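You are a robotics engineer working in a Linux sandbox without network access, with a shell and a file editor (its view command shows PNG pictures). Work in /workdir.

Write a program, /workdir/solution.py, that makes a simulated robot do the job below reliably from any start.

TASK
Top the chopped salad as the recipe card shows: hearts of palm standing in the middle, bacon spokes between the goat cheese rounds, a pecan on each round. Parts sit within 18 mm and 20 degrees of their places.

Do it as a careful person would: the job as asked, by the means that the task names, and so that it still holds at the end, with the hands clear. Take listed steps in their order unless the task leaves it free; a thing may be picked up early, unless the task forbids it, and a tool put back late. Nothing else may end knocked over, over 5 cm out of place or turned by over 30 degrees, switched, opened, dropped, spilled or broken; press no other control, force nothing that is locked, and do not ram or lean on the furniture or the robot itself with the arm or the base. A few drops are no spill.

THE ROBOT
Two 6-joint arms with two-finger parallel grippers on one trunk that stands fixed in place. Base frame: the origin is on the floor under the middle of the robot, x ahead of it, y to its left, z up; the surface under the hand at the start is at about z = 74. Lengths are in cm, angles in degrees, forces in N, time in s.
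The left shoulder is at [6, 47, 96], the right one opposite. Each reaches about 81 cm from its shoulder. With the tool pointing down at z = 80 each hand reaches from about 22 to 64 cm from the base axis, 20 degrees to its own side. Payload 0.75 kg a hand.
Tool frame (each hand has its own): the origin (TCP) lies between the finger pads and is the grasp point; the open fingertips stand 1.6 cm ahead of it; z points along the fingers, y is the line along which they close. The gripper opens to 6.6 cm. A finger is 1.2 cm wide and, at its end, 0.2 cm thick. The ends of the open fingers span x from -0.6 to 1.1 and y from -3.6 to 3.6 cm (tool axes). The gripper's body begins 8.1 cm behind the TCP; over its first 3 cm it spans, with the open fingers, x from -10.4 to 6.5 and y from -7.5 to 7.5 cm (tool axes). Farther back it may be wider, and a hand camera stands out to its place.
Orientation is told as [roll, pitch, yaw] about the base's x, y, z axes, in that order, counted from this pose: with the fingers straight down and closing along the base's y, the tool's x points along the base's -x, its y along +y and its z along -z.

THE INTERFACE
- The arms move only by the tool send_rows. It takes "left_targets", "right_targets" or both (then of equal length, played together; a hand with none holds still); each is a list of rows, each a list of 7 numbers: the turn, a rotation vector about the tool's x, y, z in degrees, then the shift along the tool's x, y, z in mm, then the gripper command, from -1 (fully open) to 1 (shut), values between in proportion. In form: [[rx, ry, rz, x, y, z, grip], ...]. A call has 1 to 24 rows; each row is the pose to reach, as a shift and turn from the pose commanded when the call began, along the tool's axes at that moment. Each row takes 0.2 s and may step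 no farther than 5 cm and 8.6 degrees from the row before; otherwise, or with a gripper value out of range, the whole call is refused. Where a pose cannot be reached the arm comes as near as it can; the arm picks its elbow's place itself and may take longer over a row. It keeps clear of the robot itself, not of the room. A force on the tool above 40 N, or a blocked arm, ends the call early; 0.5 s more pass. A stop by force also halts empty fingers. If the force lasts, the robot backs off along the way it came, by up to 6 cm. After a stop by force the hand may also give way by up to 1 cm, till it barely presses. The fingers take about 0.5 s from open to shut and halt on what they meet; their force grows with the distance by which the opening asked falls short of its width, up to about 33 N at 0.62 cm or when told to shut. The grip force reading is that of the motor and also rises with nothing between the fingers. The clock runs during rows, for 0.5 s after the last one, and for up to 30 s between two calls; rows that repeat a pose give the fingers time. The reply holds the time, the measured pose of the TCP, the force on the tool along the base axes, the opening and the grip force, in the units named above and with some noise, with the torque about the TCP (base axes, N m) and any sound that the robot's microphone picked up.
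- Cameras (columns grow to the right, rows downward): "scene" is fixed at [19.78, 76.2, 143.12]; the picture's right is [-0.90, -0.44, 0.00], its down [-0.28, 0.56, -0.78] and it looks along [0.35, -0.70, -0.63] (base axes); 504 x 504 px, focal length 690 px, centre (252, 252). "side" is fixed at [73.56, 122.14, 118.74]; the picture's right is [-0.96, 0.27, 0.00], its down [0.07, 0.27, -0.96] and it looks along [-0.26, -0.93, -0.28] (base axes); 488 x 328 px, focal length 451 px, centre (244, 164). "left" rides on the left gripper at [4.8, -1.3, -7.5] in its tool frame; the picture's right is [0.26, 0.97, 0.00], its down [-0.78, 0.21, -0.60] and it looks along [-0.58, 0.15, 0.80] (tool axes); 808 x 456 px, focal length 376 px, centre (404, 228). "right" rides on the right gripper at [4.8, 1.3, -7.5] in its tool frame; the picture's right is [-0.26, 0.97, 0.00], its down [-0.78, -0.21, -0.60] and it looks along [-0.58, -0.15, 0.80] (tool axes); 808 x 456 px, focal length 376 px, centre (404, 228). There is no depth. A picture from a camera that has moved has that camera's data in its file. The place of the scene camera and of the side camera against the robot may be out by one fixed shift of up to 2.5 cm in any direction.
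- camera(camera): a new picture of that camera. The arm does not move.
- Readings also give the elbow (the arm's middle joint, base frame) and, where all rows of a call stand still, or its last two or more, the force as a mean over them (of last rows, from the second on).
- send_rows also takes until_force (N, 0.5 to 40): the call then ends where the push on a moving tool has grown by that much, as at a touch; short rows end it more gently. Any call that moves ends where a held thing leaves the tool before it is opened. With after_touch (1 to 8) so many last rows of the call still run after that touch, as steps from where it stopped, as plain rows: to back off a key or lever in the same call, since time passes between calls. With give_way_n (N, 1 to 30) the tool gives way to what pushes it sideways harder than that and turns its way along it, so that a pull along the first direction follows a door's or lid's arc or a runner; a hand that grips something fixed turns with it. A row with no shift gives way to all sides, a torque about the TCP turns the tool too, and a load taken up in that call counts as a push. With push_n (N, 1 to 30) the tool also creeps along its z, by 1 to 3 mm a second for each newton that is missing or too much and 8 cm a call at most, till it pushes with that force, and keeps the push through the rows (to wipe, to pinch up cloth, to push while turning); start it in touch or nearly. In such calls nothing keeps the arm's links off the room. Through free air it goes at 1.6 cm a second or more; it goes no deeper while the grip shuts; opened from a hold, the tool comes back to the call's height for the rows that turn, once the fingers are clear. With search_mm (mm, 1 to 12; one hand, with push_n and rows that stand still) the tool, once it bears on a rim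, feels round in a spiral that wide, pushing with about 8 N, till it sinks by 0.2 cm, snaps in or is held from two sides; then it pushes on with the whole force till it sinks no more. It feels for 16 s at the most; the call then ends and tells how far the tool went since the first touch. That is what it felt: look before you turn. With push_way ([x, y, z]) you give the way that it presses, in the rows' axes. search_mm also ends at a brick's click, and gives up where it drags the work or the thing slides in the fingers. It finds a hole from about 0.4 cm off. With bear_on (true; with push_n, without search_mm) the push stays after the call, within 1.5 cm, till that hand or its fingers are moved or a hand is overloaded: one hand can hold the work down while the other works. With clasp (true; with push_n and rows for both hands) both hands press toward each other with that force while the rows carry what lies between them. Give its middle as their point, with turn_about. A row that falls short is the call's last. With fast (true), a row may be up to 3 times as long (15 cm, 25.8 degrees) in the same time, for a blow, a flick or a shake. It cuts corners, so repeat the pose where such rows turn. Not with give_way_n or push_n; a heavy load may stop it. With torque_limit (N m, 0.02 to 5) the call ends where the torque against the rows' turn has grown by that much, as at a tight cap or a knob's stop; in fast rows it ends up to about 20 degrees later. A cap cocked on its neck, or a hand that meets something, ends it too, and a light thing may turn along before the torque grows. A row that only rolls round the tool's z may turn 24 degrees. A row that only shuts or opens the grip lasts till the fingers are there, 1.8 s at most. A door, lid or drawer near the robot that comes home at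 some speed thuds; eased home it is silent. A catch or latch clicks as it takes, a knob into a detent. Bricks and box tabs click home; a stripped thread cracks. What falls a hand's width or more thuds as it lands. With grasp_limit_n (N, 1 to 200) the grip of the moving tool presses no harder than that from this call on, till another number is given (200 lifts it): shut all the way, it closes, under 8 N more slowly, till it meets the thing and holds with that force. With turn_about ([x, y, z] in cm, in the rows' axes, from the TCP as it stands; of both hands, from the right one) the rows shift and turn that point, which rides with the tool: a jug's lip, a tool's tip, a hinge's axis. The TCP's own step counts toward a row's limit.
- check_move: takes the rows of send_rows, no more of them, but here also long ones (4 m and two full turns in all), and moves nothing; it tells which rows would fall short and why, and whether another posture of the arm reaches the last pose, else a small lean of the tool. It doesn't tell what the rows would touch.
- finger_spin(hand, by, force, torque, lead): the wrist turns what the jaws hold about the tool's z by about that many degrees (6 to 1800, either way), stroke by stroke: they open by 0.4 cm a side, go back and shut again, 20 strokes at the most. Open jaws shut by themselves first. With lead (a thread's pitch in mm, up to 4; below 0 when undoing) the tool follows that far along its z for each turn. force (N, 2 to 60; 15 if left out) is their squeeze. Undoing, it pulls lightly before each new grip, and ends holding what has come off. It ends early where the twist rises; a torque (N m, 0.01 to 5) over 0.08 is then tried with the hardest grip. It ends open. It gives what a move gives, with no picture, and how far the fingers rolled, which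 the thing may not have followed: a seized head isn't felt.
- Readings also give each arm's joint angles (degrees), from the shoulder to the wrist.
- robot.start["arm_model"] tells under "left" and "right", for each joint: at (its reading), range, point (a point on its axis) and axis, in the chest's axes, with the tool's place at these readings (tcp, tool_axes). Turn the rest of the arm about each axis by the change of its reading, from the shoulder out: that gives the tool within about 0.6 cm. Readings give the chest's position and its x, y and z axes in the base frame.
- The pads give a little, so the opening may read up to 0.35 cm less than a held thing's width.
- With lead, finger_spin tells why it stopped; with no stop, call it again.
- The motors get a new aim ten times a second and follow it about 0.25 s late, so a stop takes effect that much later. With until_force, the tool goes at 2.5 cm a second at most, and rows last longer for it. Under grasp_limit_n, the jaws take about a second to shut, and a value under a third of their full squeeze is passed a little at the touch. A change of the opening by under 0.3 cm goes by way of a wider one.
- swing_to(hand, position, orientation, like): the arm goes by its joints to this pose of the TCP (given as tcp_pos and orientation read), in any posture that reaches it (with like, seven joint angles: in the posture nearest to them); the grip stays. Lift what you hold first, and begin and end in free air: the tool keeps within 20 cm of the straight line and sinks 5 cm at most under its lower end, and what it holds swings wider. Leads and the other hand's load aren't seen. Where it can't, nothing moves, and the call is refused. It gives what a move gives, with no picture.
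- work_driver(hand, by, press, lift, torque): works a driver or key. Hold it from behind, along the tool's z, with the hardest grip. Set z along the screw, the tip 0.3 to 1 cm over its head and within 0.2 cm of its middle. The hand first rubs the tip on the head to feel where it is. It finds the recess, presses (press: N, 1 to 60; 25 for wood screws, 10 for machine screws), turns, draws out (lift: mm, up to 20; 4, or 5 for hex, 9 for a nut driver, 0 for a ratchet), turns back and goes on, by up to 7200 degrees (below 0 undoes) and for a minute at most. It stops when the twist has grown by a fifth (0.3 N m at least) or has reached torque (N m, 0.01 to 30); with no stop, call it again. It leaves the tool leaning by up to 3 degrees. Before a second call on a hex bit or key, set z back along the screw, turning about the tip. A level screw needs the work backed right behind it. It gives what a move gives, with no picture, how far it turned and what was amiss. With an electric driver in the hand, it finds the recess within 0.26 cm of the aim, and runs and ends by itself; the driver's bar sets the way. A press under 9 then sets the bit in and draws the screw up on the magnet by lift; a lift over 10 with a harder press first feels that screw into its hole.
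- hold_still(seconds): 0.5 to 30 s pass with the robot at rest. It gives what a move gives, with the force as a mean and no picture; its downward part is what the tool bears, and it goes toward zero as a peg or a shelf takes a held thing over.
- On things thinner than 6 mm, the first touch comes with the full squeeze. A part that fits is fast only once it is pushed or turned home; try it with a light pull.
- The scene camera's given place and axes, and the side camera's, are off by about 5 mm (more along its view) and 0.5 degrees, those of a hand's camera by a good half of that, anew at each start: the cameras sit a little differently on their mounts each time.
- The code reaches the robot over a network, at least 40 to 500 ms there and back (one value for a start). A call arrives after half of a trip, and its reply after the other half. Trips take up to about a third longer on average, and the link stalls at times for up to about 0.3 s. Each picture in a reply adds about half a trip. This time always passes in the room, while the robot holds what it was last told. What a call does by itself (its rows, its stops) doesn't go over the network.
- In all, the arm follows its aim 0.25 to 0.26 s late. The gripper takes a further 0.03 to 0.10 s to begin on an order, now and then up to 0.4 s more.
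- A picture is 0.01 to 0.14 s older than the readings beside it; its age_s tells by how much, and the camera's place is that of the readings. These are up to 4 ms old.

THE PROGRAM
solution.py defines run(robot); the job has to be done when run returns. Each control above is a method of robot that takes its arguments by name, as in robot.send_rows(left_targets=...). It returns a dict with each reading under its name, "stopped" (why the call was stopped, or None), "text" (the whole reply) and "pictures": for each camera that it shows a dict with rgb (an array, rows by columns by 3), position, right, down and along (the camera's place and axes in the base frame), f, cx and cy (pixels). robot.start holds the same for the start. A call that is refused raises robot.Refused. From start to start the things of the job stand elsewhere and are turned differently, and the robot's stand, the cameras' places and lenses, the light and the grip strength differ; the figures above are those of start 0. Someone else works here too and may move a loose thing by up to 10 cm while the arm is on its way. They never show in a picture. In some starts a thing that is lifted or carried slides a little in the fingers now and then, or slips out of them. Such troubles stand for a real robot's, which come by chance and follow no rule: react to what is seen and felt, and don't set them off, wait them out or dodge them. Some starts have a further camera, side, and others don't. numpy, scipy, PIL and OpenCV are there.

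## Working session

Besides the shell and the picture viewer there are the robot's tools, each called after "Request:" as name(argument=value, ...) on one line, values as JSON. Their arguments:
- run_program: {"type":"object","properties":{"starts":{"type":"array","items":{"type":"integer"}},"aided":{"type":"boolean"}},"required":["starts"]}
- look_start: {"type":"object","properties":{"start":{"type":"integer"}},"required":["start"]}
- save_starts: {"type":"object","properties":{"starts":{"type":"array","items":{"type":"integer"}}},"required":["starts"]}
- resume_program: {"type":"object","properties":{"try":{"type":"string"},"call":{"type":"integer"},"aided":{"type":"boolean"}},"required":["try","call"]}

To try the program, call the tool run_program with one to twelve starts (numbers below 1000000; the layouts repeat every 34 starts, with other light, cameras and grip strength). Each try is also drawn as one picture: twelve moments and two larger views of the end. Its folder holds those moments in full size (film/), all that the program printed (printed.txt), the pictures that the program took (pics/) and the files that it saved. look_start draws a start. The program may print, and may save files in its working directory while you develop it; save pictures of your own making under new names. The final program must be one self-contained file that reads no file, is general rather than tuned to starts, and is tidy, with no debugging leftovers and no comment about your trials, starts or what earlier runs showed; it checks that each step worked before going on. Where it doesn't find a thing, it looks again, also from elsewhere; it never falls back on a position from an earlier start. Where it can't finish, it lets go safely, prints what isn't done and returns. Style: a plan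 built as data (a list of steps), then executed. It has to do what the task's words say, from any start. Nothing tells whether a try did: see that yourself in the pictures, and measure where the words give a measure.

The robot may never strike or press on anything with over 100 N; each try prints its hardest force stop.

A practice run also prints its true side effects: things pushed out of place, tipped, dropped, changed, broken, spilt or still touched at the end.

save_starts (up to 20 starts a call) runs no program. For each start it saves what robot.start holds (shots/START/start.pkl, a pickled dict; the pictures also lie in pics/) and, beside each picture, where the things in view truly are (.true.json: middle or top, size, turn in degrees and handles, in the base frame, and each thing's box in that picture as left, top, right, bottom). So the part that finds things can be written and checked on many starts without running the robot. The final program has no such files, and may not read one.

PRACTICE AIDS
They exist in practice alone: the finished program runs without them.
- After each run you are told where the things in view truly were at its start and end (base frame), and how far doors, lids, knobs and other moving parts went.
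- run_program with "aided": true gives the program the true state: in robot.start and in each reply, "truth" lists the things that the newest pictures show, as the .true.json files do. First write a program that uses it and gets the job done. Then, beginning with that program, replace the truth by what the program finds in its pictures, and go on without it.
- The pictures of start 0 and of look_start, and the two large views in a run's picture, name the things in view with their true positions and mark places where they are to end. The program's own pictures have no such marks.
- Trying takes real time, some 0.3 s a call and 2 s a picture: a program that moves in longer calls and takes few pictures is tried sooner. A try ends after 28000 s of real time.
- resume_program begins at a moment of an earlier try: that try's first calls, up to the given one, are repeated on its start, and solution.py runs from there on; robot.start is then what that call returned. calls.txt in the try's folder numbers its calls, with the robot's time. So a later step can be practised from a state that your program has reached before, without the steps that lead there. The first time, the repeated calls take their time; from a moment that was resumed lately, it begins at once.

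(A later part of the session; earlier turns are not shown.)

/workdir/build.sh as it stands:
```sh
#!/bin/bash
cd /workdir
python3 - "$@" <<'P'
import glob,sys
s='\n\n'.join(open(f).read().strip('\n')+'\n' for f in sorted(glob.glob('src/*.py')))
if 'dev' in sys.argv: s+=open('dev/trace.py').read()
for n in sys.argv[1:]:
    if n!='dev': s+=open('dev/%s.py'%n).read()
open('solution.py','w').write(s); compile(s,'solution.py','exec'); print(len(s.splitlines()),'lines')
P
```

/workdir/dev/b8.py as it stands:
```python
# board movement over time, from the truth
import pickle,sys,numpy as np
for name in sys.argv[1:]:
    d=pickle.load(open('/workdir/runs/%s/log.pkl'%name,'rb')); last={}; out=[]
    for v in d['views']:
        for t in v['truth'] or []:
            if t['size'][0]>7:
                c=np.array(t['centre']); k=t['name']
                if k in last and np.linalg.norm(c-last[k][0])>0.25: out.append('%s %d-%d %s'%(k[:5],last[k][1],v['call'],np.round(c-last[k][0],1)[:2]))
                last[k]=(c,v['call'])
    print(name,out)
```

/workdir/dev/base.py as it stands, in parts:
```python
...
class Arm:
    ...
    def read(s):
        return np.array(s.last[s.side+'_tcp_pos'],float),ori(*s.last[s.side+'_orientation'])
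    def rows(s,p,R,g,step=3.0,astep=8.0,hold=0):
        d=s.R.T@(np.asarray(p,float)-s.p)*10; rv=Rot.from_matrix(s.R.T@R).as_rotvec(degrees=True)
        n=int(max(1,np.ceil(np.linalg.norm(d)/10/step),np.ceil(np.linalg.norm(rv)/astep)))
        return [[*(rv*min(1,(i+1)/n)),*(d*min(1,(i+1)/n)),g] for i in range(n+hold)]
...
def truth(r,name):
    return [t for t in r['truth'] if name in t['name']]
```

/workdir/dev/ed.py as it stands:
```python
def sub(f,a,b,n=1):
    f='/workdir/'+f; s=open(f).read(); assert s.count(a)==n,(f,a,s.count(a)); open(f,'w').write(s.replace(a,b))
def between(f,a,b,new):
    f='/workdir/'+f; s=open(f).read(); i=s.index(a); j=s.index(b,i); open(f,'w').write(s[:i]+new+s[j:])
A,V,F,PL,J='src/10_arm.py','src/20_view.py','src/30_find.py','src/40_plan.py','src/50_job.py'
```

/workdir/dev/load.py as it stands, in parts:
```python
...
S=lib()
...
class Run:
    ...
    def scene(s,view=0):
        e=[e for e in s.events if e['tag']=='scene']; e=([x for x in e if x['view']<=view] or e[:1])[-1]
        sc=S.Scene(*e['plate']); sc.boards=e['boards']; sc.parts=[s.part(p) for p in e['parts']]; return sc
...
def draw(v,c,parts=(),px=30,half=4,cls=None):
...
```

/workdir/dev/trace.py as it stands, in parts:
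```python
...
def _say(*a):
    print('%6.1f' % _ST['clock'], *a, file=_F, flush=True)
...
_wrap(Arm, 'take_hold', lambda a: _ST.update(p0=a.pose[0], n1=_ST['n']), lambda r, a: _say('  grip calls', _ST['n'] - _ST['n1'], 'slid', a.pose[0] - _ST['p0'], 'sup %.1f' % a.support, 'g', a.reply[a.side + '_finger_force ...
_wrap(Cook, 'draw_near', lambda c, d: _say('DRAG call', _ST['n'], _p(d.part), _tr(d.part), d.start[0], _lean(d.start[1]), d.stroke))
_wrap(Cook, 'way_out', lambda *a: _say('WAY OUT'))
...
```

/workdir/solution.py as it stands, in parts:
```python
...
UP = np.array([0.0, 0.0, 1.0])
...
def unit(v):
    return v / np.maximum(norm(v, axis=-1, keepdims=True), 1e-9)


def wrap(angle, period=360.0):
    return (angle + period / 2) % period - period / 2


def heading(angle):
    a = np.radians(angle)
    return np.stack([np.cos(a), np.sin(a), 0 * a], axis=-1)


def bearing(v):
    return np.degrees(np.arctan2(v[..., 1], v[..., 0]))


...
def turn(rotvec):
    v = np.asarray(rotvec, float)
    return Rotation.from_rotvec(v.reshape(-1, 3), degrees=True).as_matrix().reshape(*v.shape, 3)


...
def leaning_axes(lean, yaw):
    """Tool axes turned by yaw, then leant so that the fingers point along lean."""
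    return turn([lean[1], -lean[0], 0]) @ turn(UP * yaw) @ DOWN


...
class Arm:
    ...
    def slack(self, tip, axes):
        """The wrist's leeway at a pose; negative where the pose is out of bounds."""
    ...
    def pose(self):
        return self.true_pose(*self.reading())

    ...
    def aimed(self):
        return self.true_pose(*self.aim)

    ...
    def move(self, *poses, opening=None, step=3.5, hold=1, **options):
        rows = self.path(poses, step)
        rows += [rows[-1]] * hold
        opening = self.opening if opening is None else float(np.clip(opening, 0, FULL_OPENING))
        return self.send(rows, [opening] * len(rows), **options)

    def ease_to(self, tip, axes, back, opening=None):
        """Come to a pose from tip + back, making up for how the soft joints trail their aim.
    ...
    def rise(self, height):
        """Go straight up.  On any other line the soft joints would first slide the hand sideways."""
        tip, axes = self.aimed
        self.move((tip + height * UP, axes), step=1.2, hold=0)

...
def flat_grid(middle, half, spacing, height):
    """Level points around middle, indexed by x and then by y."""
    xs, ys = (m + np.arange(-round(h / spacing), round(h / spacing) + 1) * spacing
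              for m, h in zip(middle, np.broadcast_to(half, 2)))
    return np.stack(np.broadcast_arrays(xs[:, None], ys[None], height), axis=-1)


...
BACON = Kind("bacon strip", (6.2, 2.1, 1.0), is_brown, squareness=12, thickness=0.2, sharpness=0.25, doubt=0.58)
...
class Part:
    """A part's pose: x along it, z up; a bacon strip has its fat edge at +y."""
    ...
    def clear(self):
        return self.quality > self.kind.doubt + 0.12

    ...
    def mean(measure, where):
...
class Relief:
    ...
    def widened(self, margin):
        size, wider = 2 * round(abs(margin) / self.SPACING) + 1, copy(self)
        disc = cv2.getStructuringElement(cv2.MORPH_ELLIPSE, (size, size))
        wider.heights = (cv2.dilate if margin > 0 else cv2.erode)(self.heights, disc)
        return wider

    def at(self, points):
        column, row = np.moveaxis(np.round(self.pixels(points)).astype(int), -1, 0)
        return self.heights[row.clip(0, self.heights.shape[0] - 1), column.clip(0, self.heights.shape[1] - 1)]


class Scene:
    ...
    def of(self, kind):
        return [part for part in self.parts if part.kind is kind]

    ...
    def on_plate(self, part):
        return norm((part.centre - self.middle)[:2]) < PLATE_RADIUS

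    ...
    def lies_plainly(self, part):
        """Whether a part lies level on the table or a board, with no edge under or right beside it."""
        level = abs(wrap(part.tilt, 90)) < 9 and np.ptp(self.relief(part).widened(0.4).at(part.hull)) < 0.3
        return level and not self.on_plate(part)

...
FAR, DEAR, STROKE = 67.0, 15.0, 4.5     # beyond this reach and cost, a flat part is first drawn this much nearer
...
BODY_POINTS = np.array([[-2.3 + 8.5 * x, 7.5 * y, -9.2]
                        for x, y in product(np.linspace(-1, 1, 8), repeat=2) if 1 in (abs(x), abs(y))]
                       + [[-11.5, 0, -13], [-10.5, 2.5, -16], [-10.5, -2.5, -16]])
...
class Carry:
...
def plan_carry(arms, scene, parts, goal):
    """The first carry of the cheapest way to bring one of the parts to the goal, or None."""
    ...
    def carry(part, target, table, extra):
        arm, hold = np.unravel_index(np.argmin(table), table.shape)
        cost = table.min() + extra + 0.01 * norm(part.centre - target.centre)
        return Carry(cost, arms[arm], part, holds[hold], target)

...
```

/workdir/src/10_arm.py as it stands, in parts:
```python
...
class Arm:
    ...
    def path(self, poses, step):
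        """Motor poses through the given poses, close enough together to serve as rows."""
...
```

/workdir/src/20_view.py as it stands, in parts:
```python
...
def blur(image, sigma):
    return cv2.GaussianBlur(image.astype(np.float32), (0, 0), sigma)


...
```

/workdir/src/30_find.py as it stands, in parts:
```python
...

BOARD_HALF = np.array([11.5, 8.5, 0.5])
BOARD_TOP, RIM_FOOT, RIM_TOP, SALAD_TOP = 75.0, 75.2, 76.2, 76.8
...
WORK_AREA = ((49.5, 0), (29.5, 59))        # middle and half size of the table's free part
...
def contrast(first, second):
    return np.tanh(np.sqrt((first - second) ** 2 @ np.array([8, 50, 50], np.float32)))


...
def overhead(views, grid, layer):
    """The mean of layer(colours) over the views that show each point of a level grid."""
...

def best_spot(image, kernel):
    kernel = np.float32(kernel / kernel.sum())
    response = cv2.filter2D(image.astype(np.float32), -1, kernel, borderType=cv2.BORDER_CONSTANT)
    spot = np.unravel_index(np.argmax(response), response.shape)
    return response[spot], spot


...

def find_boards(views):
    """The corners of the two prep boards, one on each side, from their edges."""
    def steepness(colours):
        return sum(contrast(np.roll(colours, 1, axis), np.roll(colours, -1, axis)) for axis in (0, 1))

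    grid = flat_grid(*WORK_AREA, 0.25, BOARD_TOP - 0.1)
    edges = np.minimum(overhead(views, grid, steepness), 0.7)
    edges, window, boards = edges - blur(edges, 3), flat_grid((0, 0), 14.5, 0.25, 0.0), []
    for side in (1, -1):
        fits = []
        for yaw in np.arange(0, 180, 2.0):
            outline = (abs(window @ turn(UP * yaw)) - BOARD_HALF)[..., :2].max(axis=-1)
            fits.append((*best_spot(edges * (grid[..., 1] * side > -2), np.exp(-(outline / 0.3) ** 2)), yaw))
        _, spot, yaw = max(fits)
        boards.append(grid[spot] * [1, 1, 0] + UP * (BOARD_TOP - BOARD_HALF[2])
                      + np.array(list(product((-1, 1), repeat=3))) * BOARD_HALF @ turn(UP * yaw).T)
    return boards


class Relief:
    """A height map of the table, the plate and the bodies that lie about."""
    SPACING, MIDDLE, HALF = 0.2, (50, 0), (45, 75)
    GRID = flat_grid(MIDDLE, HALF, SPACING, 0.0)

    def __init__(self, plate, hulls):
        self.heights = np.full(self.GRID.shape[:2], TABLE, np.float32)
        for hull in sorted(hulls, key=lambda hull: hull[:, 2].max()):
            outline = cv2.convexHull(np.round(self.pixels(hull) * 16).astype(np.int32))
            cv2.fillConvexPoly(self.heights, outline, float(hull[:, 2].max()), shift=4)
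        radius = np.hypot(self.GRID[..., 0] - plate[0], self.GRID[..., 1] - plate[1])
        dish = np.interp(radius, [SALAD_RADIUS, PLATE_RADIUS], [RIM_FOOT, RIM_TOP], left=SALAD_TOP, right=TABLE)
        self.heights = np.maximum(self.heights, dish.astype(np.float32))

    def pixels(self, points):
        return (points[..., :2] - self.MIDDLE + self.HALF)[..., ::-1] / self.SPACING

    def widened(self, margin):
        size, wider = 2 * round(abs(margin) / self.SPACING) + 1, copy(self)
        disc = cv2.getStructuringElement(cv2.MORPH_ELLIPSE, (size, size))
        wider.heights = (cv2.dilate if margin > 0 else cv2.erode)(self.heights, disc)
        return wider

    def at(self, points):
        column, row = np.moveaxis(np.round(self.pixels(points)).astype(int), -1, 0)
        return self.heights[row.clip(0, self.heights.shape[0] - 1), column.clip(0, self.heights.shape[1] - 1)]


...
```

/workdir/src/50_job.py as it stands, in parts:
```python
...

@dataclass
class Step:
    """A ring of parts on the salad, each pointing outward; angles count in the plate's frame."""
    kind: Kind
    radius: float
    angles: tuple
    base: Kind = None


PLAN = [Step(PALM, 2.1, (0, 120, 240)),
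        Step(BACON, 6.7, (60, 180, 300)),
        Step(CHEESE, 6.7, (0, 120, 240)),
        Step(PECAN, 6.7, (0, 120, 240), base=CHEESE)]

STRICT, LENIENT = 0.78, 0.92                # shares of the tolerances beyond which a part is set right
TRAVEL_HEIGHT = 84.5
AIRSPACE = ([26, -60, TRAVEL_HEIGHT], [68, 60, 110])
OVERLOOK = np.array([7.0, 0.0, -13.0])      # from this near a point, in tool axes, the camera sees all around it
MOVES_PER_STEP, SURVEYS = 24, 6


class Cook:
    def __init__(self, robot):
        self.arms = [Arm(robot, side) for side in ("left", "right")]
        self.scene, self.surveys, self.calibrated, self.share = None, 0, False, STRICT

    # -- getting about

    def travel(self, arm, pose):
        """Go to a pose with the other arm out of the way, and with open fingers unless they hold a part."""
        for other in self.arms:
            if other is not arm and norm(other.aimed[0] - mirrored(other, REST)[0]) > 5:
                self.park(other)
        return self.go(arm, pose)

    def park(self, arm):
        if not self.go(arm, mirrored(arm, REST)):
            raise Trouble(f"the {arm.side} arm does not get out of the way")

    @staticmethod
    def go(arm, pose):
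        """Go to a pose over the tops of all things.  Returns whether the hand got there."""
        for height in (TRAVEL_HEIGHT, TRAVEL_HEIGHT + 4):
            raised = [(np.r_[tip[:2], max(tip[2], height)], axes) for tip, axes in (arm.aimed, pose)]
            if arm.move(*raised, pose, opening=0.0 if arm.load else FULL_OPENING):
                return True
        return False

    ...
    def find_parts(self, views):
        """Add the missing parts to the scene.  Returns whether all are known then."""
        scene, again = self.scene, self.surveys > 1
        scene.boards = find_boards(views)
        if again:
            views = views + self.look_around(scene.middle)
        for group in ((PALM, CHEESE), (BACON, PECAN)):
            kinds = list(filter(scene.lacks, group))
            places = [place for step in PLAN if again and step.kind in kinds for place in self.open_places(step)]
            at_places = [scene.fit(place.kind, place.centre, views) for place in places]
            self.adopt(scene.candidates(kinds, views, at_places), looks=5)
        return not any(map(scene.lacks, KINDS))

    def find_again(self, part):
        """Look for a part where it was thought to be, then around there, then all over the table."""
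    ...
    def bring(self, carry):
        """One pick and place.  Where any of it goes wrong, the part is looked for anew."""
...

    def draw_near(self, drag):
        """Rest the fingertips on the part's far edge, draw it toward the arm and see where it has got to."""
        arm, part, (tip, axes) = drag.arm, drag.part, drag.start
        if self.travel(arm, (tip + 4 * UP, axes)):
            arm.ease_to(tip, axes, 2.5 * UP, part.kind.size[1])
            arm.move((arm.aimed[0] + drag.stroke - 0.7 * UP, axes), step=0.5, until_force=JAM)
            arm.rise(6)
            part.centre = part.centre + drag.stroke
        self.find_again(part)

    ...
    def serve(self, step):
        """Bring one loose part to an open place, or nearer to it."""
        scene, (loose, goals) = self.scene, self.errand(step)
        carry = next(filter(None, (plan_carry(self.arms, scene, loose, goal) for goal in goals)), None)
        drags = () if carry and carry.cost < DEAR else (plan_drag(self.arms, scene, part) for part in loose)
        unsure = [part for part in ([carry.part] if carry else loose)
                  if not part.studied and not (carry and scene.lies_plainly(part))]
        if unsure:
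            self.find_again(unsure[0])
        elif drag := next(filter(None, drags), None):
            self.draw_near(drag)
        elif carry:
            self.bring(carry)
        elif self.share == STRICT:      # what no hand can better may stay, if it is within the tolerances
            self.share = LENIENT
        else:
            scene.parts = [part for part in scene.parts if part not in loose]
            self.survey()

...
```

```bash
cd /workdir && cp solution.py /tmp/sol_029.py && cp -r src src_029 && PYTHONPATH=dev python3 - <<'P'
from ed import *
s=open('/workdir/'+PL).read()
i=s.index('@dataclass\nclass Drag:')
s=s[:i]+'''@dataclass
class Drag:
    """A stroke of the fingertips that draws a part over the table."""
    arm: Arm
    part: Part
    start: tuple
    opening: float
    stroke: np.ndarray


def hemmed_in(arms, scene, part):
    """Whether a finger beside a strip would land on something.  Each missed pick calls for more room."""
    misses = sum(norm(tip - part.centre) < 3 for arm in arms for tip, _ in arm.setbacks)
    across = flat_grid((0, 0), (0.6, part.kind.half[1] + 0.4 * min(1 + misses, 3)), 0.2, 0.0)
    heights = scene.relief(part).at(part.centre + across @ turn(UP * bearing(part.axes[:, 0])).T)
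    return part.kind is BACON and heights.max() > part.centre[2] + 0.25


def plan_drag(arms, scene, part):
    """The stroke that draws a flat part clear of what hems it in, or in from the edge of an arm's reach; or None."""
    if part.kind.round or scene.on_plate(part):
        return None
    arm = min(arms, key=lambda arm: norm(part.centre - arm.shoulder))
    reach, relief = (part.centre - arm.shoulder) * [1, 1, 0], scene.relief(part).widened(0.4)
    out, options = unit(reach), []
    if norm(reach) > FAR:       # hook the fingertips behind its far edge
        options += product([-STROKE * out], np.arange(2.2, -0.3, -0.4), (41, 45, 49, 53, 37), [part.kind.size[1]])
    if hemmed_in(arms, scene, part):        # press them on its middle
        strokes = STROKE * heading(bearing(part.axes[:, 0]) + np.array([90, -90, 45, -45, 135, -135, 0, 180]))
        strokes = [stroke for stroke in strokes if norm(reach + stroke) < FAR
                   and relief.at(part.hull + stroke).max() < part.centre[2] - 0.25]
        options = [*product(strokes, [0], range(0, 50, 6), [0.6]), *options]
    for stroke, beyond, lean, opening in options:
        tip, axes = part.centre + beyond * out, leaning_axes(lean * out[:2], bearing(out))
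        way = tip + stroke * np.linspace(0, 1, 3)[:, None]
        body = way[:, None] + BODY_POINTS @ axes.T
        if arm.slack(way, axes).min() > 0 and (body[..., 2] > relief.at(body) + 0.2).all():
            return Drag(arm, part, (tip, axes), opening, stroke)
    return None
'''
open('/workdir/'+PL,'w').write(s)
sub(J,'''    def draw_near(self, drag):
        """Rest the fingertips on the part's far edge, draw it toward the arm and see where it has got to."""''','''    def draw(self, drag):
        """Rest the fingertips on the part, draw it along and see where it has got to."""''')
sub(J,'arm.ease_to(tip, axes, 2.5 * UP, part.kind.size[1])','arm.ease_to(tip, axes, 2.5 * UP, drag.opening)')
between(J,'        drags = () if carry','        if unsure:','''        chosen = [carry.part] if carry else loose
        handy = carry and carry.cost < DEAR and not hemmed_in(self.arms, scene, carry.part)
        drags = () if handy else (plan_drag(self.arms, scene, part) for part in chosen)
        unsure = [part for part in chosen if not part.studied and not (carry and scene.lies_plainly(part))]
''')
sub(J,'self.draw_near(drag)','self.draw(drag)')
sub(J,'''"""Bring one loose part to an open place, or nearer to it."""''','''"""Bring one loose part to an open place, or to where it is easier to take."""''')
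sub('dev/trace.py',"'draw_near'","'draw'")
P
cat > dev/snug.py <<'P'


# ==== development harness: lay the bacon snug against the white board first
PLAN = PLAN[1:2]
_survey0 = Cook.survey
def _snug(c):
    _survey0(c)
    if _ST.get('snug'): return
    _ST['snug'] = True; arm = c.arms[1]
    B = c.scene.boards[1]; mid = B.mean(axis=0); ex, ey = unit(B[4] - B[0]), unit(B[2] - B[0])
    rng = np.random.default_rng(int(abs(c.scene.middle[0]) * 1000))
    spots = [(mid + n * (h + 2.3) + t * s, n) for n, h, t, L in [(ex, 11.5, ey, 5), (-ex, 11.5, ey, 5), (ey, 8.5, ex, 8), (-ey, 8.5, ex, 8)] for s in np.linspace(-L, L, 5)]
    done = []
    for _ in range(3):
        todo = [p for p in c.scene.of(BACON) if all(norm((p.centre - d)[:2]) > 3 for d in done)]
        part = todo[0]; relief = c.scene.relief(part); k = None
        for i in rng.permutation(len(spots)):
            spot, n = spots[i]; spot = np.r_[spot[:2], 74.5]
            goal = Part(BACON, spot, turn(UP * (bearing(n) + rng.choice([90, -90]))))
            ring = spot + flat_grid((0, 0), (4, 0.9), 0.5, 0) @ goal.axes.T
            if max(relief.at(ring).max(), relief.at(ring + 3 * n).max()) > 74.1 or abs(spot[1]) > 50 or not 27 < spot[0] < 66 or any(norm(spot - d) < 9 for d in done): continue
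            k = plan_carry([arm], c.scene, [part], goal)
            if k and k.goal is goal: break
            k = None
        if not k: continue
        c.bring(k)
        part = min(c.scene.of(BACON), key=lambda p: norm(p.centre - spot))
        if norm(part.centre - spot) > 1.5: continue
        out = unit((spot - arm.shoulder) * [1, 1, 0]); tip = part.centre + 2.2 * n - 0.2 * UP
        axes = next(a for l in range(0, 60, 4) for a in [leaning_axes(l * out[:2], bearing(out) + wrap(bearing(n) - bearing(out), 180))] if arm.slack(tip, a) > 0.3)
        c.go(arm, (tip + 4 * UP, axes)); arm.ease_to(tip, axes, 2.5 * UP, 1.5)
        end = np.r_[spot[:2], tip[2]] + n * (-1.25 + 1.05 + 0.45)
        for _ in range(3): arm.move((arm.aimed[0] + end - arm.pose[0], axes), step=0.4)
        arm.rise(6); part.centre = spot - 1.25 * n; done.append(part.centre); c.find_again(part)
        _say('SNUG set gap %.2f' % ((c.scene.parts[-1].centre - spot) @ n + 1.25))
    for a in c.arms: a.setbacks.clear()
    _say('SNUG done')
Cook.survey = _snug
P
sed -n '/def serve/,/def complete/p' src/50_job.py; ./build.sh dev snug
```

```text
    def serve(self, step):
        """Bring one loose part to an open place, or to where it is easier to take."""
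        scene, (loose, goals) = self.scene, self.errand(step)
        carry = next(filter(None, (plan_carry(self.arms, scene, loose, goal) for goal in goals)), None)
        chosen = [carry.part] if carry else loose
        handy = carry and carry.cost < DEAR and not hemmed_in(self.arms, scene, carry.part)
        drags = () if handy else (plan_drag(self.arms, scene, part) for part in chosen)
        unsure = [part for part in chosen if not part.studied and not (carry and scene.lies_plainly(part))]
        if unsure:
            self.find_again(unsure[0])
        elif drag := next(filter(None, drags), None):
            self.draw(drag)
        elif carry:
            self.bring(carry)
        elif self.share == STRICT:      # what no hand can better may stay, if it is within the tolerances
            self.share = LENIENT
        else:
            scene.parts = [part for part in scene.parts if part not in loose]
            self.survey()

    def complete(self, steps):
1659 lines
```

Request:
run_program(starts=[102,104,108,111], aided=true)

```text
start 102: the program ran to its end; ended at 1363 s after 550 calls; force stops 0; side effects: none; picture: runs/030_start102/film.png
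truly, at the start (base frame, cm): salad plate middle [54.5, 5.0, 75.4], turned -90.0 degrees; heart of palm piece middle [26.7, 13.6, 75.3], turned -11.0 degrees; heart of palm piece middle [53.0, 26.6, 76.3], turned 159.0 degrees; heart of palm piece middle [35.4, 15.3, 75.3], turned -135.0 degrees; bacon strip middle [57.5, -40.4, 74.5], turned 45.0 degrees; bacon strip middle [50.2, -13.0, 75.5], turned 84.0 degrees; bacon strip middle [51.8, -29.4, 75.5], turned 80.0 degrees; goat cheese round middle [63.0, 42.7, 75.8], turned -9.0 degrees; goat cheese round middle [61.0, 35.8, 75.8], turned -21.0 degrees; goat cheese round middle [59.0, 28.9, 75.8], turned -13.0 degrees; candied pecan middle [45.1, -15.5, 75.5], turned 27.0 degrees; candied pecan middle [46.3, -23.5, 75.5], turned -5.0 degrees; candied pecan middle [46.0, -31.9, 75.5], turned 178.0 degrees; white prep board middle [51.0, -23.5, 74.5], turned -90.0 degrees
truly, at the end (base frame, cm): salad plate middle [54.5, 5.0, 75.4], turned -90.0 degrees; heart of palm piece middle [26.7, 13.6, 75.3], turned -11.0 degrees; heart of palm piece middle [53.0, 26.6, 76.3], turned 159.0 degrees; heart of palm piece middle [35.4, 15.3, 75.3], turned -135.0 degrees; bacon strip middle [58.1, -1.0, 77.3], turned -62.0 degrees; bacon strip middle [57.9, 11.0, 77.3], turned 63.0 degrees; bacon strip middle [70.2, -24.8, 74.5], turned -70.0 degrees; goat cheese round middle [63.0, 42.7, 75.8], turned -9.0 degrees; goat cheese round middle [61.0, 35.8, 75.8], turned -21.0 degrees; goat cheese round middle [59.0, 28.9, 75.8], turned -13.0 degrees; candied pecan middle [50.8, -17.3, 75.5], turned 49.0 degrees; candied pecan middle [54.9, -24.1, 75.5], turned 16.0 degrees; candied pecan middle [57.4, -31.6, 75.5], turned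 -162.0 degrees; maple prep board middle [57.2, 36.9, 74.5], turned -106.0 degrees; white prep board middle [59.0, -22.3, 74.5], turned -70.0 degrees
Not finished: the parts would not stay in their places. Not in place: 1 x bacon strip.

start 104: the program ran to its end; ended at 919 s after 368 calls; force stops 0; side effects: none; picture: runs/030_start104/film.png
truly, at the start (base frame, cm): salad plate middle [53.6, 6.5, 75.4], turned -91.0 degrees; heart of palm piece middle [35.0, 13.9, 75.3], turned 106.0 degrees; heart of palm piece middle [28.8, 35.6, 75.3], turned -92.0 degrees; heart of palm piece middle [44.6, 37.3, 76.3], turned -9.0 degrees; bacon strip middle [58.5, -18.8, 75.5], turned 34.0 degrees; bacon strip middle [34.2, -38.1, 74.5], turned -171.0 degrees; bacon strip middle [60.2, -25.2, 75.5], turned -159.0 degrees; goat cheese round middle [65.3, 48.8, 74.8], turned -23.0 degrees; goat cheese round middle [55.0, 33.5, 75.8], turned -5.0 degrees; goat cheese round middle [54.3, 24.3, 75.8], turned 81.0 degrees; candied pecan middle [46.1, -18.6, 75.5], turned 13.0 degrees; candied pecan middle [45.6, -23.5, 75.5], turned -9.0 degrees; candied pecan middle [47.6, -32.9, 75.5], turned 9.0 degrees; maple prep board middle [51.0, 33.5, 74.5], turned -90.0 degrees; white prep board middle [51.5, -25.2, 74.5], turned -84.0 degrees
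truly, at the end (base frame, cm): salad plate middle [53.6, 6.5, 75.4], turned -92.0 degrees; heart of palm piece middle [35.0, 13.9, 75.3], turned 106.0 degrees; heart of palm piece middle [28.8, 35.6, 75.3], turned -92.0 degrees; heart of palm piece middle [44.6, 37.3, 76.3], turned -9.0 degrees; bacon strip middle [47.1, 6.7, 77.3], turned 178.0 degrees; bacon strip middle [56.9, 0.6, 77.3], turned -62.0 degrees; bacon strip middle [57.1, 12.1, 77.3], turned 58.0 degrees; goat cheese round middle [65.3, 48.8, 74.8], turned -23.0 degrees; goat cheese round middle [55.0, 33.5, 75.8], turned -5.0 degrees; goat cheese round middle [54.3, 24.3, 75.8], turned 81.0 degrees; candied pecan middle [44.7, -19.6, 75.5], turned 15.0 degrees; candied pecan middle [44.4, -24.5, 75.5], turned -7.0 degrees; candied pecan middle [46.8, -33.8, 75.5], turned 12.0 degrees; maple prep board middle [51.0, 33.5, 74.5], turned -90.0 degrees; white prep board middle [50.3, -26.0, 74.5], turned -81.0 degrees
The salad is topped.

start 108: the program ran to its end; ended at 888 s after 396 calls; force stops 0; side effects: none; picture: runs/030_start108/film.png
truly, at the start (base frame, cm): salad plate middle [58.5, -6.7, 75.4], turned -91.0 degrees; heart of palm piece middle [69.8, 27.2, 75.3], turned -34.0 degrees; heart of palm piece middle [60.7, 20.7, 75.3], turned 44.0 degrees; heart of palm piece middle [33.4, 35.4, 75.2], turned -177.0 degrees; bacon strip middle [29.9, -38.6, 74.5], turned -106.0 degrees; bacon strip middle [53.2, -25.2, 75.5], turned -167.0 degrees; bacon strip middle [64.5, -42.3, 74.5], turned -168.0 degrees; goat cheese round middle [43.7, 29.0, 75.8], turned 13.0 degrees; goat cheese round middle [44.5, 21.8, 75.8], turned 1.0 degrees; goat cheese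 round middle [45.2, 14.7, 75.8], turned 9.0 degrees; candied pecan middle [45.4, -26.9, 75.5], turned 8.0 degrees; candied pecan middle [44.4, -35.0, 75.5], turned -40.0 degrees; candied pecan middle [45.7, -41.3, 75.5], turned 4.0 degrees; white prep board middle [50.3, -34.0, 74.5], turned -89.0 degrees; maple prep board middle [40.5, 21.4, 74.5], turned -84.0 degrees
truly, at the end (base frame, cm): salad plate middle [58.5, -6.7, 75.4], turned -91.0 degrees; heart of palm piece middle [69.8, 27.2, 75.3], turned -34.0 degrees; heart of palm piece middle [60.7, 20.7, 75.3], turned 44.0 degrees; heart of palm piece middle [33.4, 35.4, 75.2], turned -177.0 degrees; bacon strip middle [61.8, -0.9, 77.3], turned 59.0 degrees; bacon strip middle [61.3, -12.8, 77.3], turned -62.0 degrees; bacon strip middle [51.3, -6.9, 77.3], turned 179.0 degrees; goat cheese round middle [43.7, 29.0, 75.8], turned 13.0 degrees; goat cheese round middle [44.5, 21.8, 75.8], turned 1.0 degrees; goat cheese round middle [45.2, 14.7, 75.8], turned 9.0 degrees; candied pecan middle [43.1, -26.5, 75.5], turned 12.0 degrees; candied pecan middle [42.6, -34.6, 75.5], turned -36.0 degrees; candied pecan middle [44.4, -40.7, 75.5], turned 8.0 degrees; maple prep board middle [40.5, 21.4, 74.5], turned -84.0 degrees; white prep board middle [48.4, -33.3, 74.5], turned -85.0 degrees
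The salad is topped.

start 111: the program ran to its end; ended at 599 s after 291 calls; force stops 0; side effects: none; picture: runs/030_start111/film.png
truly, at the start (base frame, cm): salad plate middle [55.4, 5.3, 75.4], turned -86.0 degrees; heart of palm piece middle [34.2, 42.5, 75.3], turned 91.0 degrees; heart of palm piece middle [37.4, 11.0, 75.3], turned -118.0 degrees; heart of palm piece middle [47.2, 26.0, 76.3], turned -158.0 degrees; bacon strip middle [54.7, -17.8, 75.0], turned -3.0 degrees; bacon strip middle [31.3, 0.6, 74.5], turned 178.0 degrees; bacon strip middle [64.9, -24.5, 74.5], turned -169.0 degrees; goat cheese round middle [63.7, 40.3, 74.8], turned 140.0 degrees; goat cheese round middle [51.1, 36.1, 75.8], turned 1.0 degrees; goat cheese round middle [51.8, 29.0, 75.8], turned 9.0 degrees; candied pecan middle [39.5, -16.1, 75.5], turned -21.0 degrees; candied pecan middle [40.4, -27.0, 75.5], turned 8.0 degrees; candied pecan middle [43.1, -34.0, 75.5], turned 70.0 degrees; white prep board middle [45.0, -26.0, 74.5], turned -77.0 degrees; maple prep board middle [47.1, 35.7, 74.5], turned -84.0 degrees
truly, at the end (base frame, cm): salad plate middle [55.4, 5.3, 75.4], turned -86.0 degrees; heart of palm piece middle [34.2, 42.5, 75.3], turned 91.0 degrees; heart of palm piece middle [37.4, 11.0, 75.3], turned -118.0 degrees; heart of palm piece middle [47.2, 26.0, 76.3], turned -158.0 degrees; bacon strip middle [58.8, 0.0, 77.3], turned -59.0 degrees; bacon strip middle [58.4, 11.6, 77.3], turned 62.0 degrees; bacon strip middle [48.6, 5.0, 77.3], turned -177.0 degrees; goat cheese round middle [63.7, 40.3, 74.8], turned 140.0 degrees; goat cheese round middle [51.1, 36.1, 75.8], turned 1.0 degrees; goat cheese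 round middle [51.8, 29.0, 75.8], turned 9.0 degrees; candied pecan middle [39.0, -18.2, 75.5], turned -20.0 degrees; candied pecan middle [39.9, -28.8, 75.5], turned 7.0 degrees; candied pecan middle [42.5, -35.8, 75.5], turned 69.0 degrees; white prep board middle [44.4, -27.9, 74.5], turned -78.0 degrees; maple prep board middle [47.1, 35.7, 74.5], turned -84.0 degrees
The salad is topped.
```

```bash
cd /workdir && cat > dev/dg.py <<'P'
import sys,re
for n in sys.argv[1:]:
    L=open('/workdir/runs/%s/trace.txt'%n).read().split('\n'); print('==',n)
    i0=next((i for i,l in enumerate(L) if ' done' in l),0)
    print(*[l.split('SNUG')[1] for l in L[:i0] if 'SNUG' in l])
    k=0
    for i,l in enumerate(L[i0:],i0):
        if 'DRAG' in l:
            k+=1
            if k>6: continue
            e=next(x for x in L[i:] if 'ease' in x); r=next(x for x in L[i:] if '  ->' in x)
            f=lambda s:re.sub(r'\s+',' ',s)
            print(f(l)[:150],'|',f(e[e.index('short'):])[:70],'|',f(r[r.index('TRUE'):] if 'TRUE' in r else r))
    print('drags',k,'picks',[l.split('picked')[1][1] for l in L[i0:] if 'picked' in l])
P
python3 dev/dg.py 030_start102 030_start104 030_start108 030_start111; python3 dev/b8.py 030_start102 | cut -c1-150 | head -24
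```

```text
== 030_start102
 set gap -0.41  set gap -1.69  set gap -0.39
 325.8 DRAG call 149 b[ 48.7 -35.14 74.75] t19 y-179 q0.96 TRUE[ 48.6 -35.4 74.5] t0 y180 [ 48.7 -35.14 74.75] lean0 [ 0.06 -4.5 -0. ] | short [ 0.22 -0.15 -0.28] calls 3 aim-pose [ 0.1 0.03 -1.1 ] sup 7.3 | TRUE[ 49.1 -39. 74.5] t0 y-180
 466.7 DRAG call 209 b[ 41.84 -23.24 74.67] t22 y90 q0.94 TRUE[ 42. -23.6 74.5] t0 y89 [ 41.84 -23.24 74.67] lean0 [-4.5 -0.05 0. ] | short [-0.04 0.01 -0.43] calls 3 aim-pose [-0.29 0.24 -0.16] sup 7.1 | TRUE[ 38.1 -23.6 74.5] t0 y89
 606.2 DRAG call 265 b[ 58.86 -26.53 74.75] t0 y-91 q0.91 TRUE[ 61.2 -27. 74.5] t0 y-91 [ 58.86 -26.53 74.75] lean5 [ 4.5 -0.12 -0. ] | short [-0.15 -0.14 -0.38] calls 4 aim-pose [-0.12 -0.38 -0.84] sup 9.3 | TRUE[ 66. -26.3 74.5] t0 y-82
 996.4 DRAG call 422 b[ 70.85 -24.07 74.62] t0 y-69 q0.95 TRUE[ 70.8 -24.8 74.5] t0 y-71 [ 72.93 -23.34 74.62] lean36 [-4.24 -1.5 0. ] | short [-0.14 -0.11 -0.27] calls 4 aim-pose [-0.03 -0.05 -0.04] sup 4.6 | TRUE[ 66.2 -26. 74.5] t0 y-79
drags 4 picks ['T', 'T', 'T', 'T', 'F', 'F', 'F', 'F', 'F', 'F', 'F', 'F', 'F', 'F', 'F', 'F', 'F', 'F', 'F', 'F']
== 030_start104
 set gap -0.21  set gap -1.10  set gap -1.38
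 440.9 DRAG call 183 b[ 60.28 -23.49 74.66] t15 y-79 q0.93 TRUE[ 59.5 -23.6 74.5] t0 y-81 [ 60.28 -23.49 74.66] lean17 [4.42 0.84 0. ] | short [-0.27 -0.14 -0.51] calls 3 aim-pose [-0.06 -0.08 -0.76] sup 4.9 | TRUE[ 64.2 -22.4 74.5] t0 y-82
 589.5 DRAG call 240 b[ 45.78 -14.42 74.46] t26 y8 q0.90 TRUE[ 45.1 -14.2 74.5] t0 y9 [ 45.78 -14.42 74.46] lean0 [-0.7 4.45 0. ] | short [-0.3 0.01 -0.6 ] calls 3 aim-pose [ 0.24 -0.04 -0.13] sup 7.3 | TRUE[ 45.8 -10.8 74.5] t0 y8
 738.0 DRAG call 296 b[ 58.23 -37.03 74.37] t0 y-173 q0.98 TRUE[ 57.7 -38.2 74.5] t0 y-173 [ 58.23 -37.03 74.37] lean0 [ 0.49 -4.47 -0. ] | short [-0. -0.02 -0.6 ] calls 3 aim-pose [ 0.06 -0.24 -0.33] sup 7.6 | TRUE[ 58.4 -41.3 74.5] t0 y-171
drags 3 picks ['T', 'T', 'T', 'T', 'T', 'T']
== 030_start108
 set gap -0.14  set gap -0.37  set gap -1.41
 317.3 DRAG call 158 b[ 40.8 -26.57 74.61] t18 y-88 q0.93 TRUE[ 39.2 -26.6 74.5] t0 y-89 [ 40.8 -26.57 74.61] lean0 [-4.5 -0.12 -0. ] | short [ 0.1 -0.15 -0.37] calls 3 aim-pose [ 0.22 -0.26 -0.23] sup 13.0 | TRUE[ 36.8 -26.9 74.5] t0 y-88
 716.4 DRAG call 316 b[ 58.37 -33.31 74.57] t0 y-87 q0.88 TRUE[ 58.5 -33.3 74.5] t0 y-89 [ 58.37 -33.31 74.57] lean0 [4.5 0.2 0. ] | short [-0.19 -0.03 -0.37] calls 4 aim-pose [-0.1 -0.22 -0.62] sup 9.1 | TRUE[ 62.9 -32.7 74.5] t0 y-89
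 793.7 DRAG call 353 b[ 53.19 -46.32 74.51] t0 y2 q1.00 TRUE[ 53.3 -46.6 74.5] t0 y0 [ 53.19 -46.32 74.51] lean0 [ 0.17 -4.5 -0. ] | short [-0.11 0.06 -0.47] calls 3 aim-pose [-0.36 -0.06 -0.33] sup 10.1 | TRUE[ 53.5 -50.3 74.5] t0 y2
drags 3 picks ['F', 'F', 'F', 'F', 'F', 'F', 'F', 'F', 'F', 'T', 'T', 'T']
== 030_start111
 set gap -1.61  set gap -1.13
 336.9 DRAG call 173 b[ 53.17 -24.19 74.68] t18 y-76 q0.91 TRUE[ 53.1 -23.9 74.5] t0 y-77 [ 53.17 -24.19 74.68] lean0 [4.38 1.01 0. ] | short [-0.08 -0.12 -0.36] calls 3 aim-pose [-0.05 -0.36 -0.55] sup 9.6 | TRUE[ 55.3 -22.9 74.5] t0 y-77
 457.1 DRAG call 226 b[ 43.1 -15.47 74.48] t0 y12 q0.88 TRUE[ 42.9 -15.2 74.5] t0 y13 [ 43.1 -15.47 74.48] lean0 [-0.97 4.39 0. ] | short [ 0.06 -0.25 -0.52] calls 3 aim-pose [-0.11 -0.4 -1.1 ] sup 8.6 | TRUE[ 43.9 -12.3 74.5] t0 y10
drags 2 picks ['T', 'T', 'T', 'T', 'T', 'T']
030_start102 ['white 64-75 [0.1 0.7]', 'white 91-98 [-0.6  0.1]', 'white 98-109 [-1.   0.3]', 'white 133-145 [2.1 0.1]', 'white 258-277 [ 3.9 -0.5]', 
```

```bash
cd /workdir && cat dev/load.py; cat dev/b8.py; for r in 030_start104 030_start108 030_start111; do python3 dev/b8.py $r | cut -c1-420; grep -h -o "DRAG call [0-9]*\|SNUG done" runs/$r/trace.txt | tr '\n' ' '; echo; done
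```

```text
import pickle,glob,os,sys,time,types,json
import numpy as np, cv2
np.set_printoptions(precision=2, suppress=True, linewidth=200)
def lib():
    m=types.ModuleType('sol'); sys.modules['sol']=m
    for f in sorted(glob.glob('/workdir/src/*.py')):
        exec(compile(open(f).read(),f,'exec'),m.__dict__)
    return m
S=lib()
class Fake:
    def __init__(s,start): s.start=start
class Run:
    def __init__(s,name,recal=False):
        s.path=p='/workdir/runs/'+name; s.d=d=pickle.load(open(p+'/log.pkl','rb'))
        s.arms={k:S.Arm(Fake(d['start']),k) for k in('left','right')}
        s.files=[f for f in sorted(glob.glob(p+'/pics/*.png'),key=lambda f:int(os.path.basename(f).split('_')[0])) if not os.path.basename(f).startswith('000_')]
        s.n=len(d['views']); s.cache={}; s.events=d['events']
        if 'errors' in d:
            for a,e in zip(s.arms.values(),d['errors']): a.errors=e
        first=[e['view'] for e in s.events if e['tag']=='scene']
        s.survey=[s[i] for i in range(min(20,s.n))]
        if recal: print(S.calibrate(list(s.arms.values()),s.survey))
        for a in s.arms.values(): S.balance(a,s.survey)
    def __getitem__(s,i):
        if i not in s.cache:
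            e=s.d['views'][i]; a=s.arms[e['cam']]; a.reply={**a.reply,**e['read']}
            assert e['cam'] in s.files[i]
            v=S.View(a,{**e['pic'],'rgb':cv2.imread(s.files[i])[:,:,::-1].copy()}); v.truth=e.get('truth'); v.call=e['call']; v.index=i; s.cache[i]=v
        return s.cache[i]
    def at(s,call): return [i for i,e in enumerate(s.d['views']) if e['call']>=call][0]
    def part(s,d): return S.Part({k.name:k for k in S.KINDS}[d[0]],d[1],d[2],d[3])
    def scene(s,view=0):
        e=[e for e in s.events if e['tag']=='scene']; e=([x for x in e if x['view']<=view] or e[:1])[-1]
        sc=S.Scene(*e['plate']); sc.boards=e['boards']; sc.parts=[s.part(p) for p in e['parts']]; return sc
def outline(kind,c,R,v):
    eye=R.T@(v.place-c); f=[face@eye>(kind.edge*face).sum(1) for face in(kind.face,kind.other_face)]
    return c+kind.edge[f[0]!=f[1]]@R.T
def draw(v,c,parts=(),px=30,half=4,cls=None):
    p=v.project(c); sc=v.focal/v.depth(c); n=int(2*half*px); k=px/sc
    src=v.rgb[:,:,::-1]
    if cls:
        col=np.log(v.masked[...,:3].astype(np.float32)+10)@S.OPPONENTS-v.arm.marble
        src=np.dstack([(cls(col)*255).astype(np.uint8)]*3)
    im=cv2.warpAffine(src,np.array([[k,0,n/2-k*p[0]],[0,k,n/2-k*p[1]]]),(n,n),flags=cv2.INTER_CUBIC)
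    for part,col in zip(parts,[(255,0,0),(0,0,255),(0,255,255),(255,0,255)]*5):
        if part is None: continue
        for q in (v.project(outline(part.kind,part.centre,part.axes,v))-p)*k+n/2: cv2.circle(im,tuple(int(round(z)) for z in q),1,col,-1)
    return im
def sheet(ims,cols,name):
    ims=list(ims); ims+=[ims[0]*0]*(-len(ims)%cols)
    cv2.imwrite(name,np.vstack([np.hstack(ims[i:i+cols]) for i in range(0,len(ims),cols)]))
def P(p): return 'None' if p is None else '%s%s t%d y%d q%.2f' % (p.kind.name[0], p.centre, p.tilt, S.bearing(p.axes[:, 0]), p.quality)
# board movement over time, from the truth
import pickle,sys,numpy as np
for name in sys.argv[1:]:
    d=pickle.load(open('/workdir/runs/%s/log.pkl'%name,'rb')); last={}; out=[]
    for v in d['views']:
        for t in v['truth'] or []:
            if t['size'][0]>7:
                c=np.array(t['centre']); k=t['name']
                if k in last and np.linalg.norm(c-last[k][0])>0.25: out.append('%s %d-%d %s'%(k[:5],last[k][1],v['call'],np.round(c-last[k][0],1)[:2]))
                last[k]=(c,v['call'])
    print(name,out)
030_start104 ['white 131-143 [ 0.3 -1.2]', 'white 166-177 [-1.8  0. ]']
SNUG done DRAG call 183 DRAG call 240 DRAG call 296 
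030_start108 ['white 106-117 [ 0.5 -0.1]', 'white 143-154 [-1.7  0. ]', 'white 158-166 [-1.4  0.7]', 'white 253-260 [0.3 0.1]', 'white 280-288 [0.3 0.3]', 'white 294-305 [ 0.4 -0.1]']
SNUG done DRAG call 158 DRAG call 316 DRAG call 353 
030_start111 ['white 67-79 [ 0.5 -1.6]', 'white 108-118 [-1.3 -0.3]']
SNUG done DRAG call 173 DRAG call 226 
```

```bash
cd /workdir && PYTHONPATH=dev python3 - <<'P'
from ed import *
between(F,'def find_boards(views):','class Relief:','''def find_board(views, side, former=None):
    """The corners of the prep board on one side, from its edges; if given, near to its former corners."""
    def steepness(colours):
        return sum(contrast(np.roll(colours, 1, axis), np.roll(colours, -1, axis)) for axis in (0, 1))

    grid, yaws, pull = flat_grid(*WORK_AREA, 0.25, BOARD_TOP - 0.1), np.arange(0, 180, 2.0), 0.0
    if former is not None:
        grid, yaws = flat_grid(former.mean(axis=0), 20, 0.25, BOARD_TOP - 0.1), bearing(former[4] - former[0]) + np.arange(-14, 15, 2.0)
        pull = 0.006 * norm((grid - former.mean(axis=0))[..., :2], axis=-1)
    edges = np.minimum(overhead(views, grid, steepness), 0.7)
    edges, window, fits = (edges - blur(edges, 3)) * (grid[..., 1] * side > -2), flat_grid((0, 0), 14.5, 0.25, 0.0), []
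    for yaw in yaws:
        outline = (abs(window @ turn(UP * yaw)) - BOARD_HALF)[..., :2].max(axis=-1)
        fits.append((*best_spot(edges, np.exp(-(outline / 0.3) ** 2), pull), yaw))
    q, spot, yaw = max(fits)
    find_board.q = q
    corners = np.array(list(product((-1, 1), repeat=3))) * BOARD_HALF @ turn(UP * yaw).T
    return np.r_[grid[spot][:2], BOARD_TOP - BOARD_HALF[2]] + corners


''')
sub(F,'def best_spot(image, kernel):','def best_spot(image, kernel, penalty=0.0):')
sub(F,'borderType=cv2.BORDER_CONSTANT)\n','borderType=cv2.BORDER_CONSTANT) - penalty\n')
sub(J,'scene.boards = find_boards(views)','scene.boards = [find_board(views, side) for side in SIDES]')
sub(F,'BOARD_HALF = ','SIDES = (1, -1)\nBOARD_HALF = ')
P
cat > /tmp/b9.py <<'P'
import sys; sys.path.insert(0,'/workdir/dev')
from load import *
for name in sys.argv[1:]:
    R=Run(name); sc=R.scene(); rows=[]; truth={}
    ev=[e for e in R.events if e['tag']=='study']; last=-9
    for e in ev:
        if e['view']-last<3 or e['view']<21: continue
        last=e['view']; V=[R[i] for i in range(e['view']-2,e['view']+1)]
        for i in range(e['view']+1):
            for t in R.d['views'][i]['truth'] or []:
                if 'board' in t['name']: truth[t['name'][0]]=t
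        for k,side,B in zip('mw',(1,-1),sc.boards):
            d=np.linalg.norm((B.mean(0)-e['prior'][1])[:2])
            if d>18: continue
            t0=time.time(); N=S.find_board(V,side,B); t=truth[k]
            if 'first' not in truth.setdefault('_'+k,{}):
                T0=next(t for v in R.d['views'] for t in v['truth'] or [] if t['name'][0]==k and 'board' in t['name']); truth['_'+k]['first']=np.array(T0['centre'])-B.mean(0)
            off=truth['_'+k]['first']; T=np.array(t['centre'])-off
            yo=lambda B:S.wrap(S.bearing(B[4]-B[0])-t['yaw'],180)
            rows.append('%s d%.0f old %.1f/%.0f new %.1f/%.0f q%.2f'%(k,d,np.linalg.norm((B.mean(0)-T)[:2]),yo(B),np.linalg.norm((N.mean(0)-T)[:2]),yo(N),S.find_board.q))
        R.cache={k:v for k,v in R.cache.items() if k>e['view']}
    print(name,'%.2fs'%(time.time()-t0),' | '.join(rows[:14]),flush=True)
P
OMP_NUM_THREADS=1 python3 /tmp/b9.py 030_start102 030_start104 030_start108 030_start111 027_start78 027_start84 027_start85 027_start99
```

```text
030_start102 0.25s w d13 old 0.7/0 new 0.2/0 q0.14 | w d10 old 1.8/3 new 0.0/1 q0.13 | w d10 old 1.3/1 new 0.1/1 q0.14 | w d17 old 1.3/1 new 0.1/1 q0.11 | w d14 old 1.3/1 new 0.1/1 q0.15 | w d13 old 4.6/-8 new 0.1/0 q0.13 | w d15 old 4.9/-9 new 0.1/1 q0.12 | w d15 old 5.5/-10 new 0.1/2 q0.11 | w d16 old 5.9/-11 new 0.0/1 q0.11 | w d17 old 6.0/-11 new 0.1/1 q0.11 | w d17 old 6.5/-13 new 0.1/1 q0.11 | w d17 old 7.1/-14 new 0.1/0 q0.09 | w d16 old 4.9/-11 new 0.2/1 q0.12 | w d15 old 5.3/-12 new 0.0/0 q0.11
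030_start104 0.06s w d14 old 0.3/0 new 0.1/0 q0.15 | w d14 old 1.1/-2 new 0.0/0 q0.18 | w d10 old 1.6/-3 new 0.3/1 q0.14 | w d13 old 1.6/-3 new 0.4/1 q0.13 | w d17 old 1.4/-3 new 0.1/1 q0.20 | w d17 old 1.4/-3 new 0.1/1 q0.15
030_start108 0.07s w d13 old 0.2/1 new 0.2/1 q0.17 | w d12 old 0.4/2 new 0.2/0 q0.15 | w d10 old 1.4/1 new 0.2/-1 q0.13 | w d16 old 2.9/-4 new 0.2/0 q0.14 | w d15 old 3.0/-4 new 0.1/0 q0.14 | w d15 old 2.9/-4 new 0.2/0 q0.15 | w d15 old 2.9/-4 new 0.2/0 q0.14 | w d15 old 3.0/-5 new 0.1/1 q0.14 | w d15 old 3.0/-5 new 0.2/1 q0.14 | w d15 old 2.9/-5 new 0.1/1 q0.15 | w d15 old 2.7/-4 new 0.2/0 q0.13 | w d15 old 2.6/-5 new 0.2/-1 q0.14 | w d15 old 2.4/-4 new 0.1/0 q0.13 | w d13 old 2.0/-3 new 0.1/1 q0.14
030_start111 0.09s w d13 old 1.7/1 new 0.1/1 q0.19 | w d10 old 2.1/-1 new 0.2/-1 q0.14 | w d13 old 2.1/-1 new 0.2/-1 q0.13 | w d13 old 2.1/-1 new 0.2/-1 q0.13 | w d15 old 2.0/0 new 0.1/0 q0.20
027_start78 0.28s m d15 old 0.0/-2 new 0.0/-2 q0.19 | m d9 old 0.0/-2 new 0.0/-2 q0.16 | w d15 old 0.0/-1 new 0.0/-1 q0.13 | w d17 old 0.0/-1 new 0.0/-1 q0.16
027_start84 0.09s w d12 old 0.0/0 new 0.2/0 q0.18
027_start85 0.09s w d8 old 0.0/0 new 0.0/0 q0.20 | m d13 old 0.0/0 new 0.0/0 q0.19
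027_start99 0.37s w d8 old 0.0/0 new 0.0/0 q0.16 | w d15 old 0.0/0 new 0.0/0 q0.16
```

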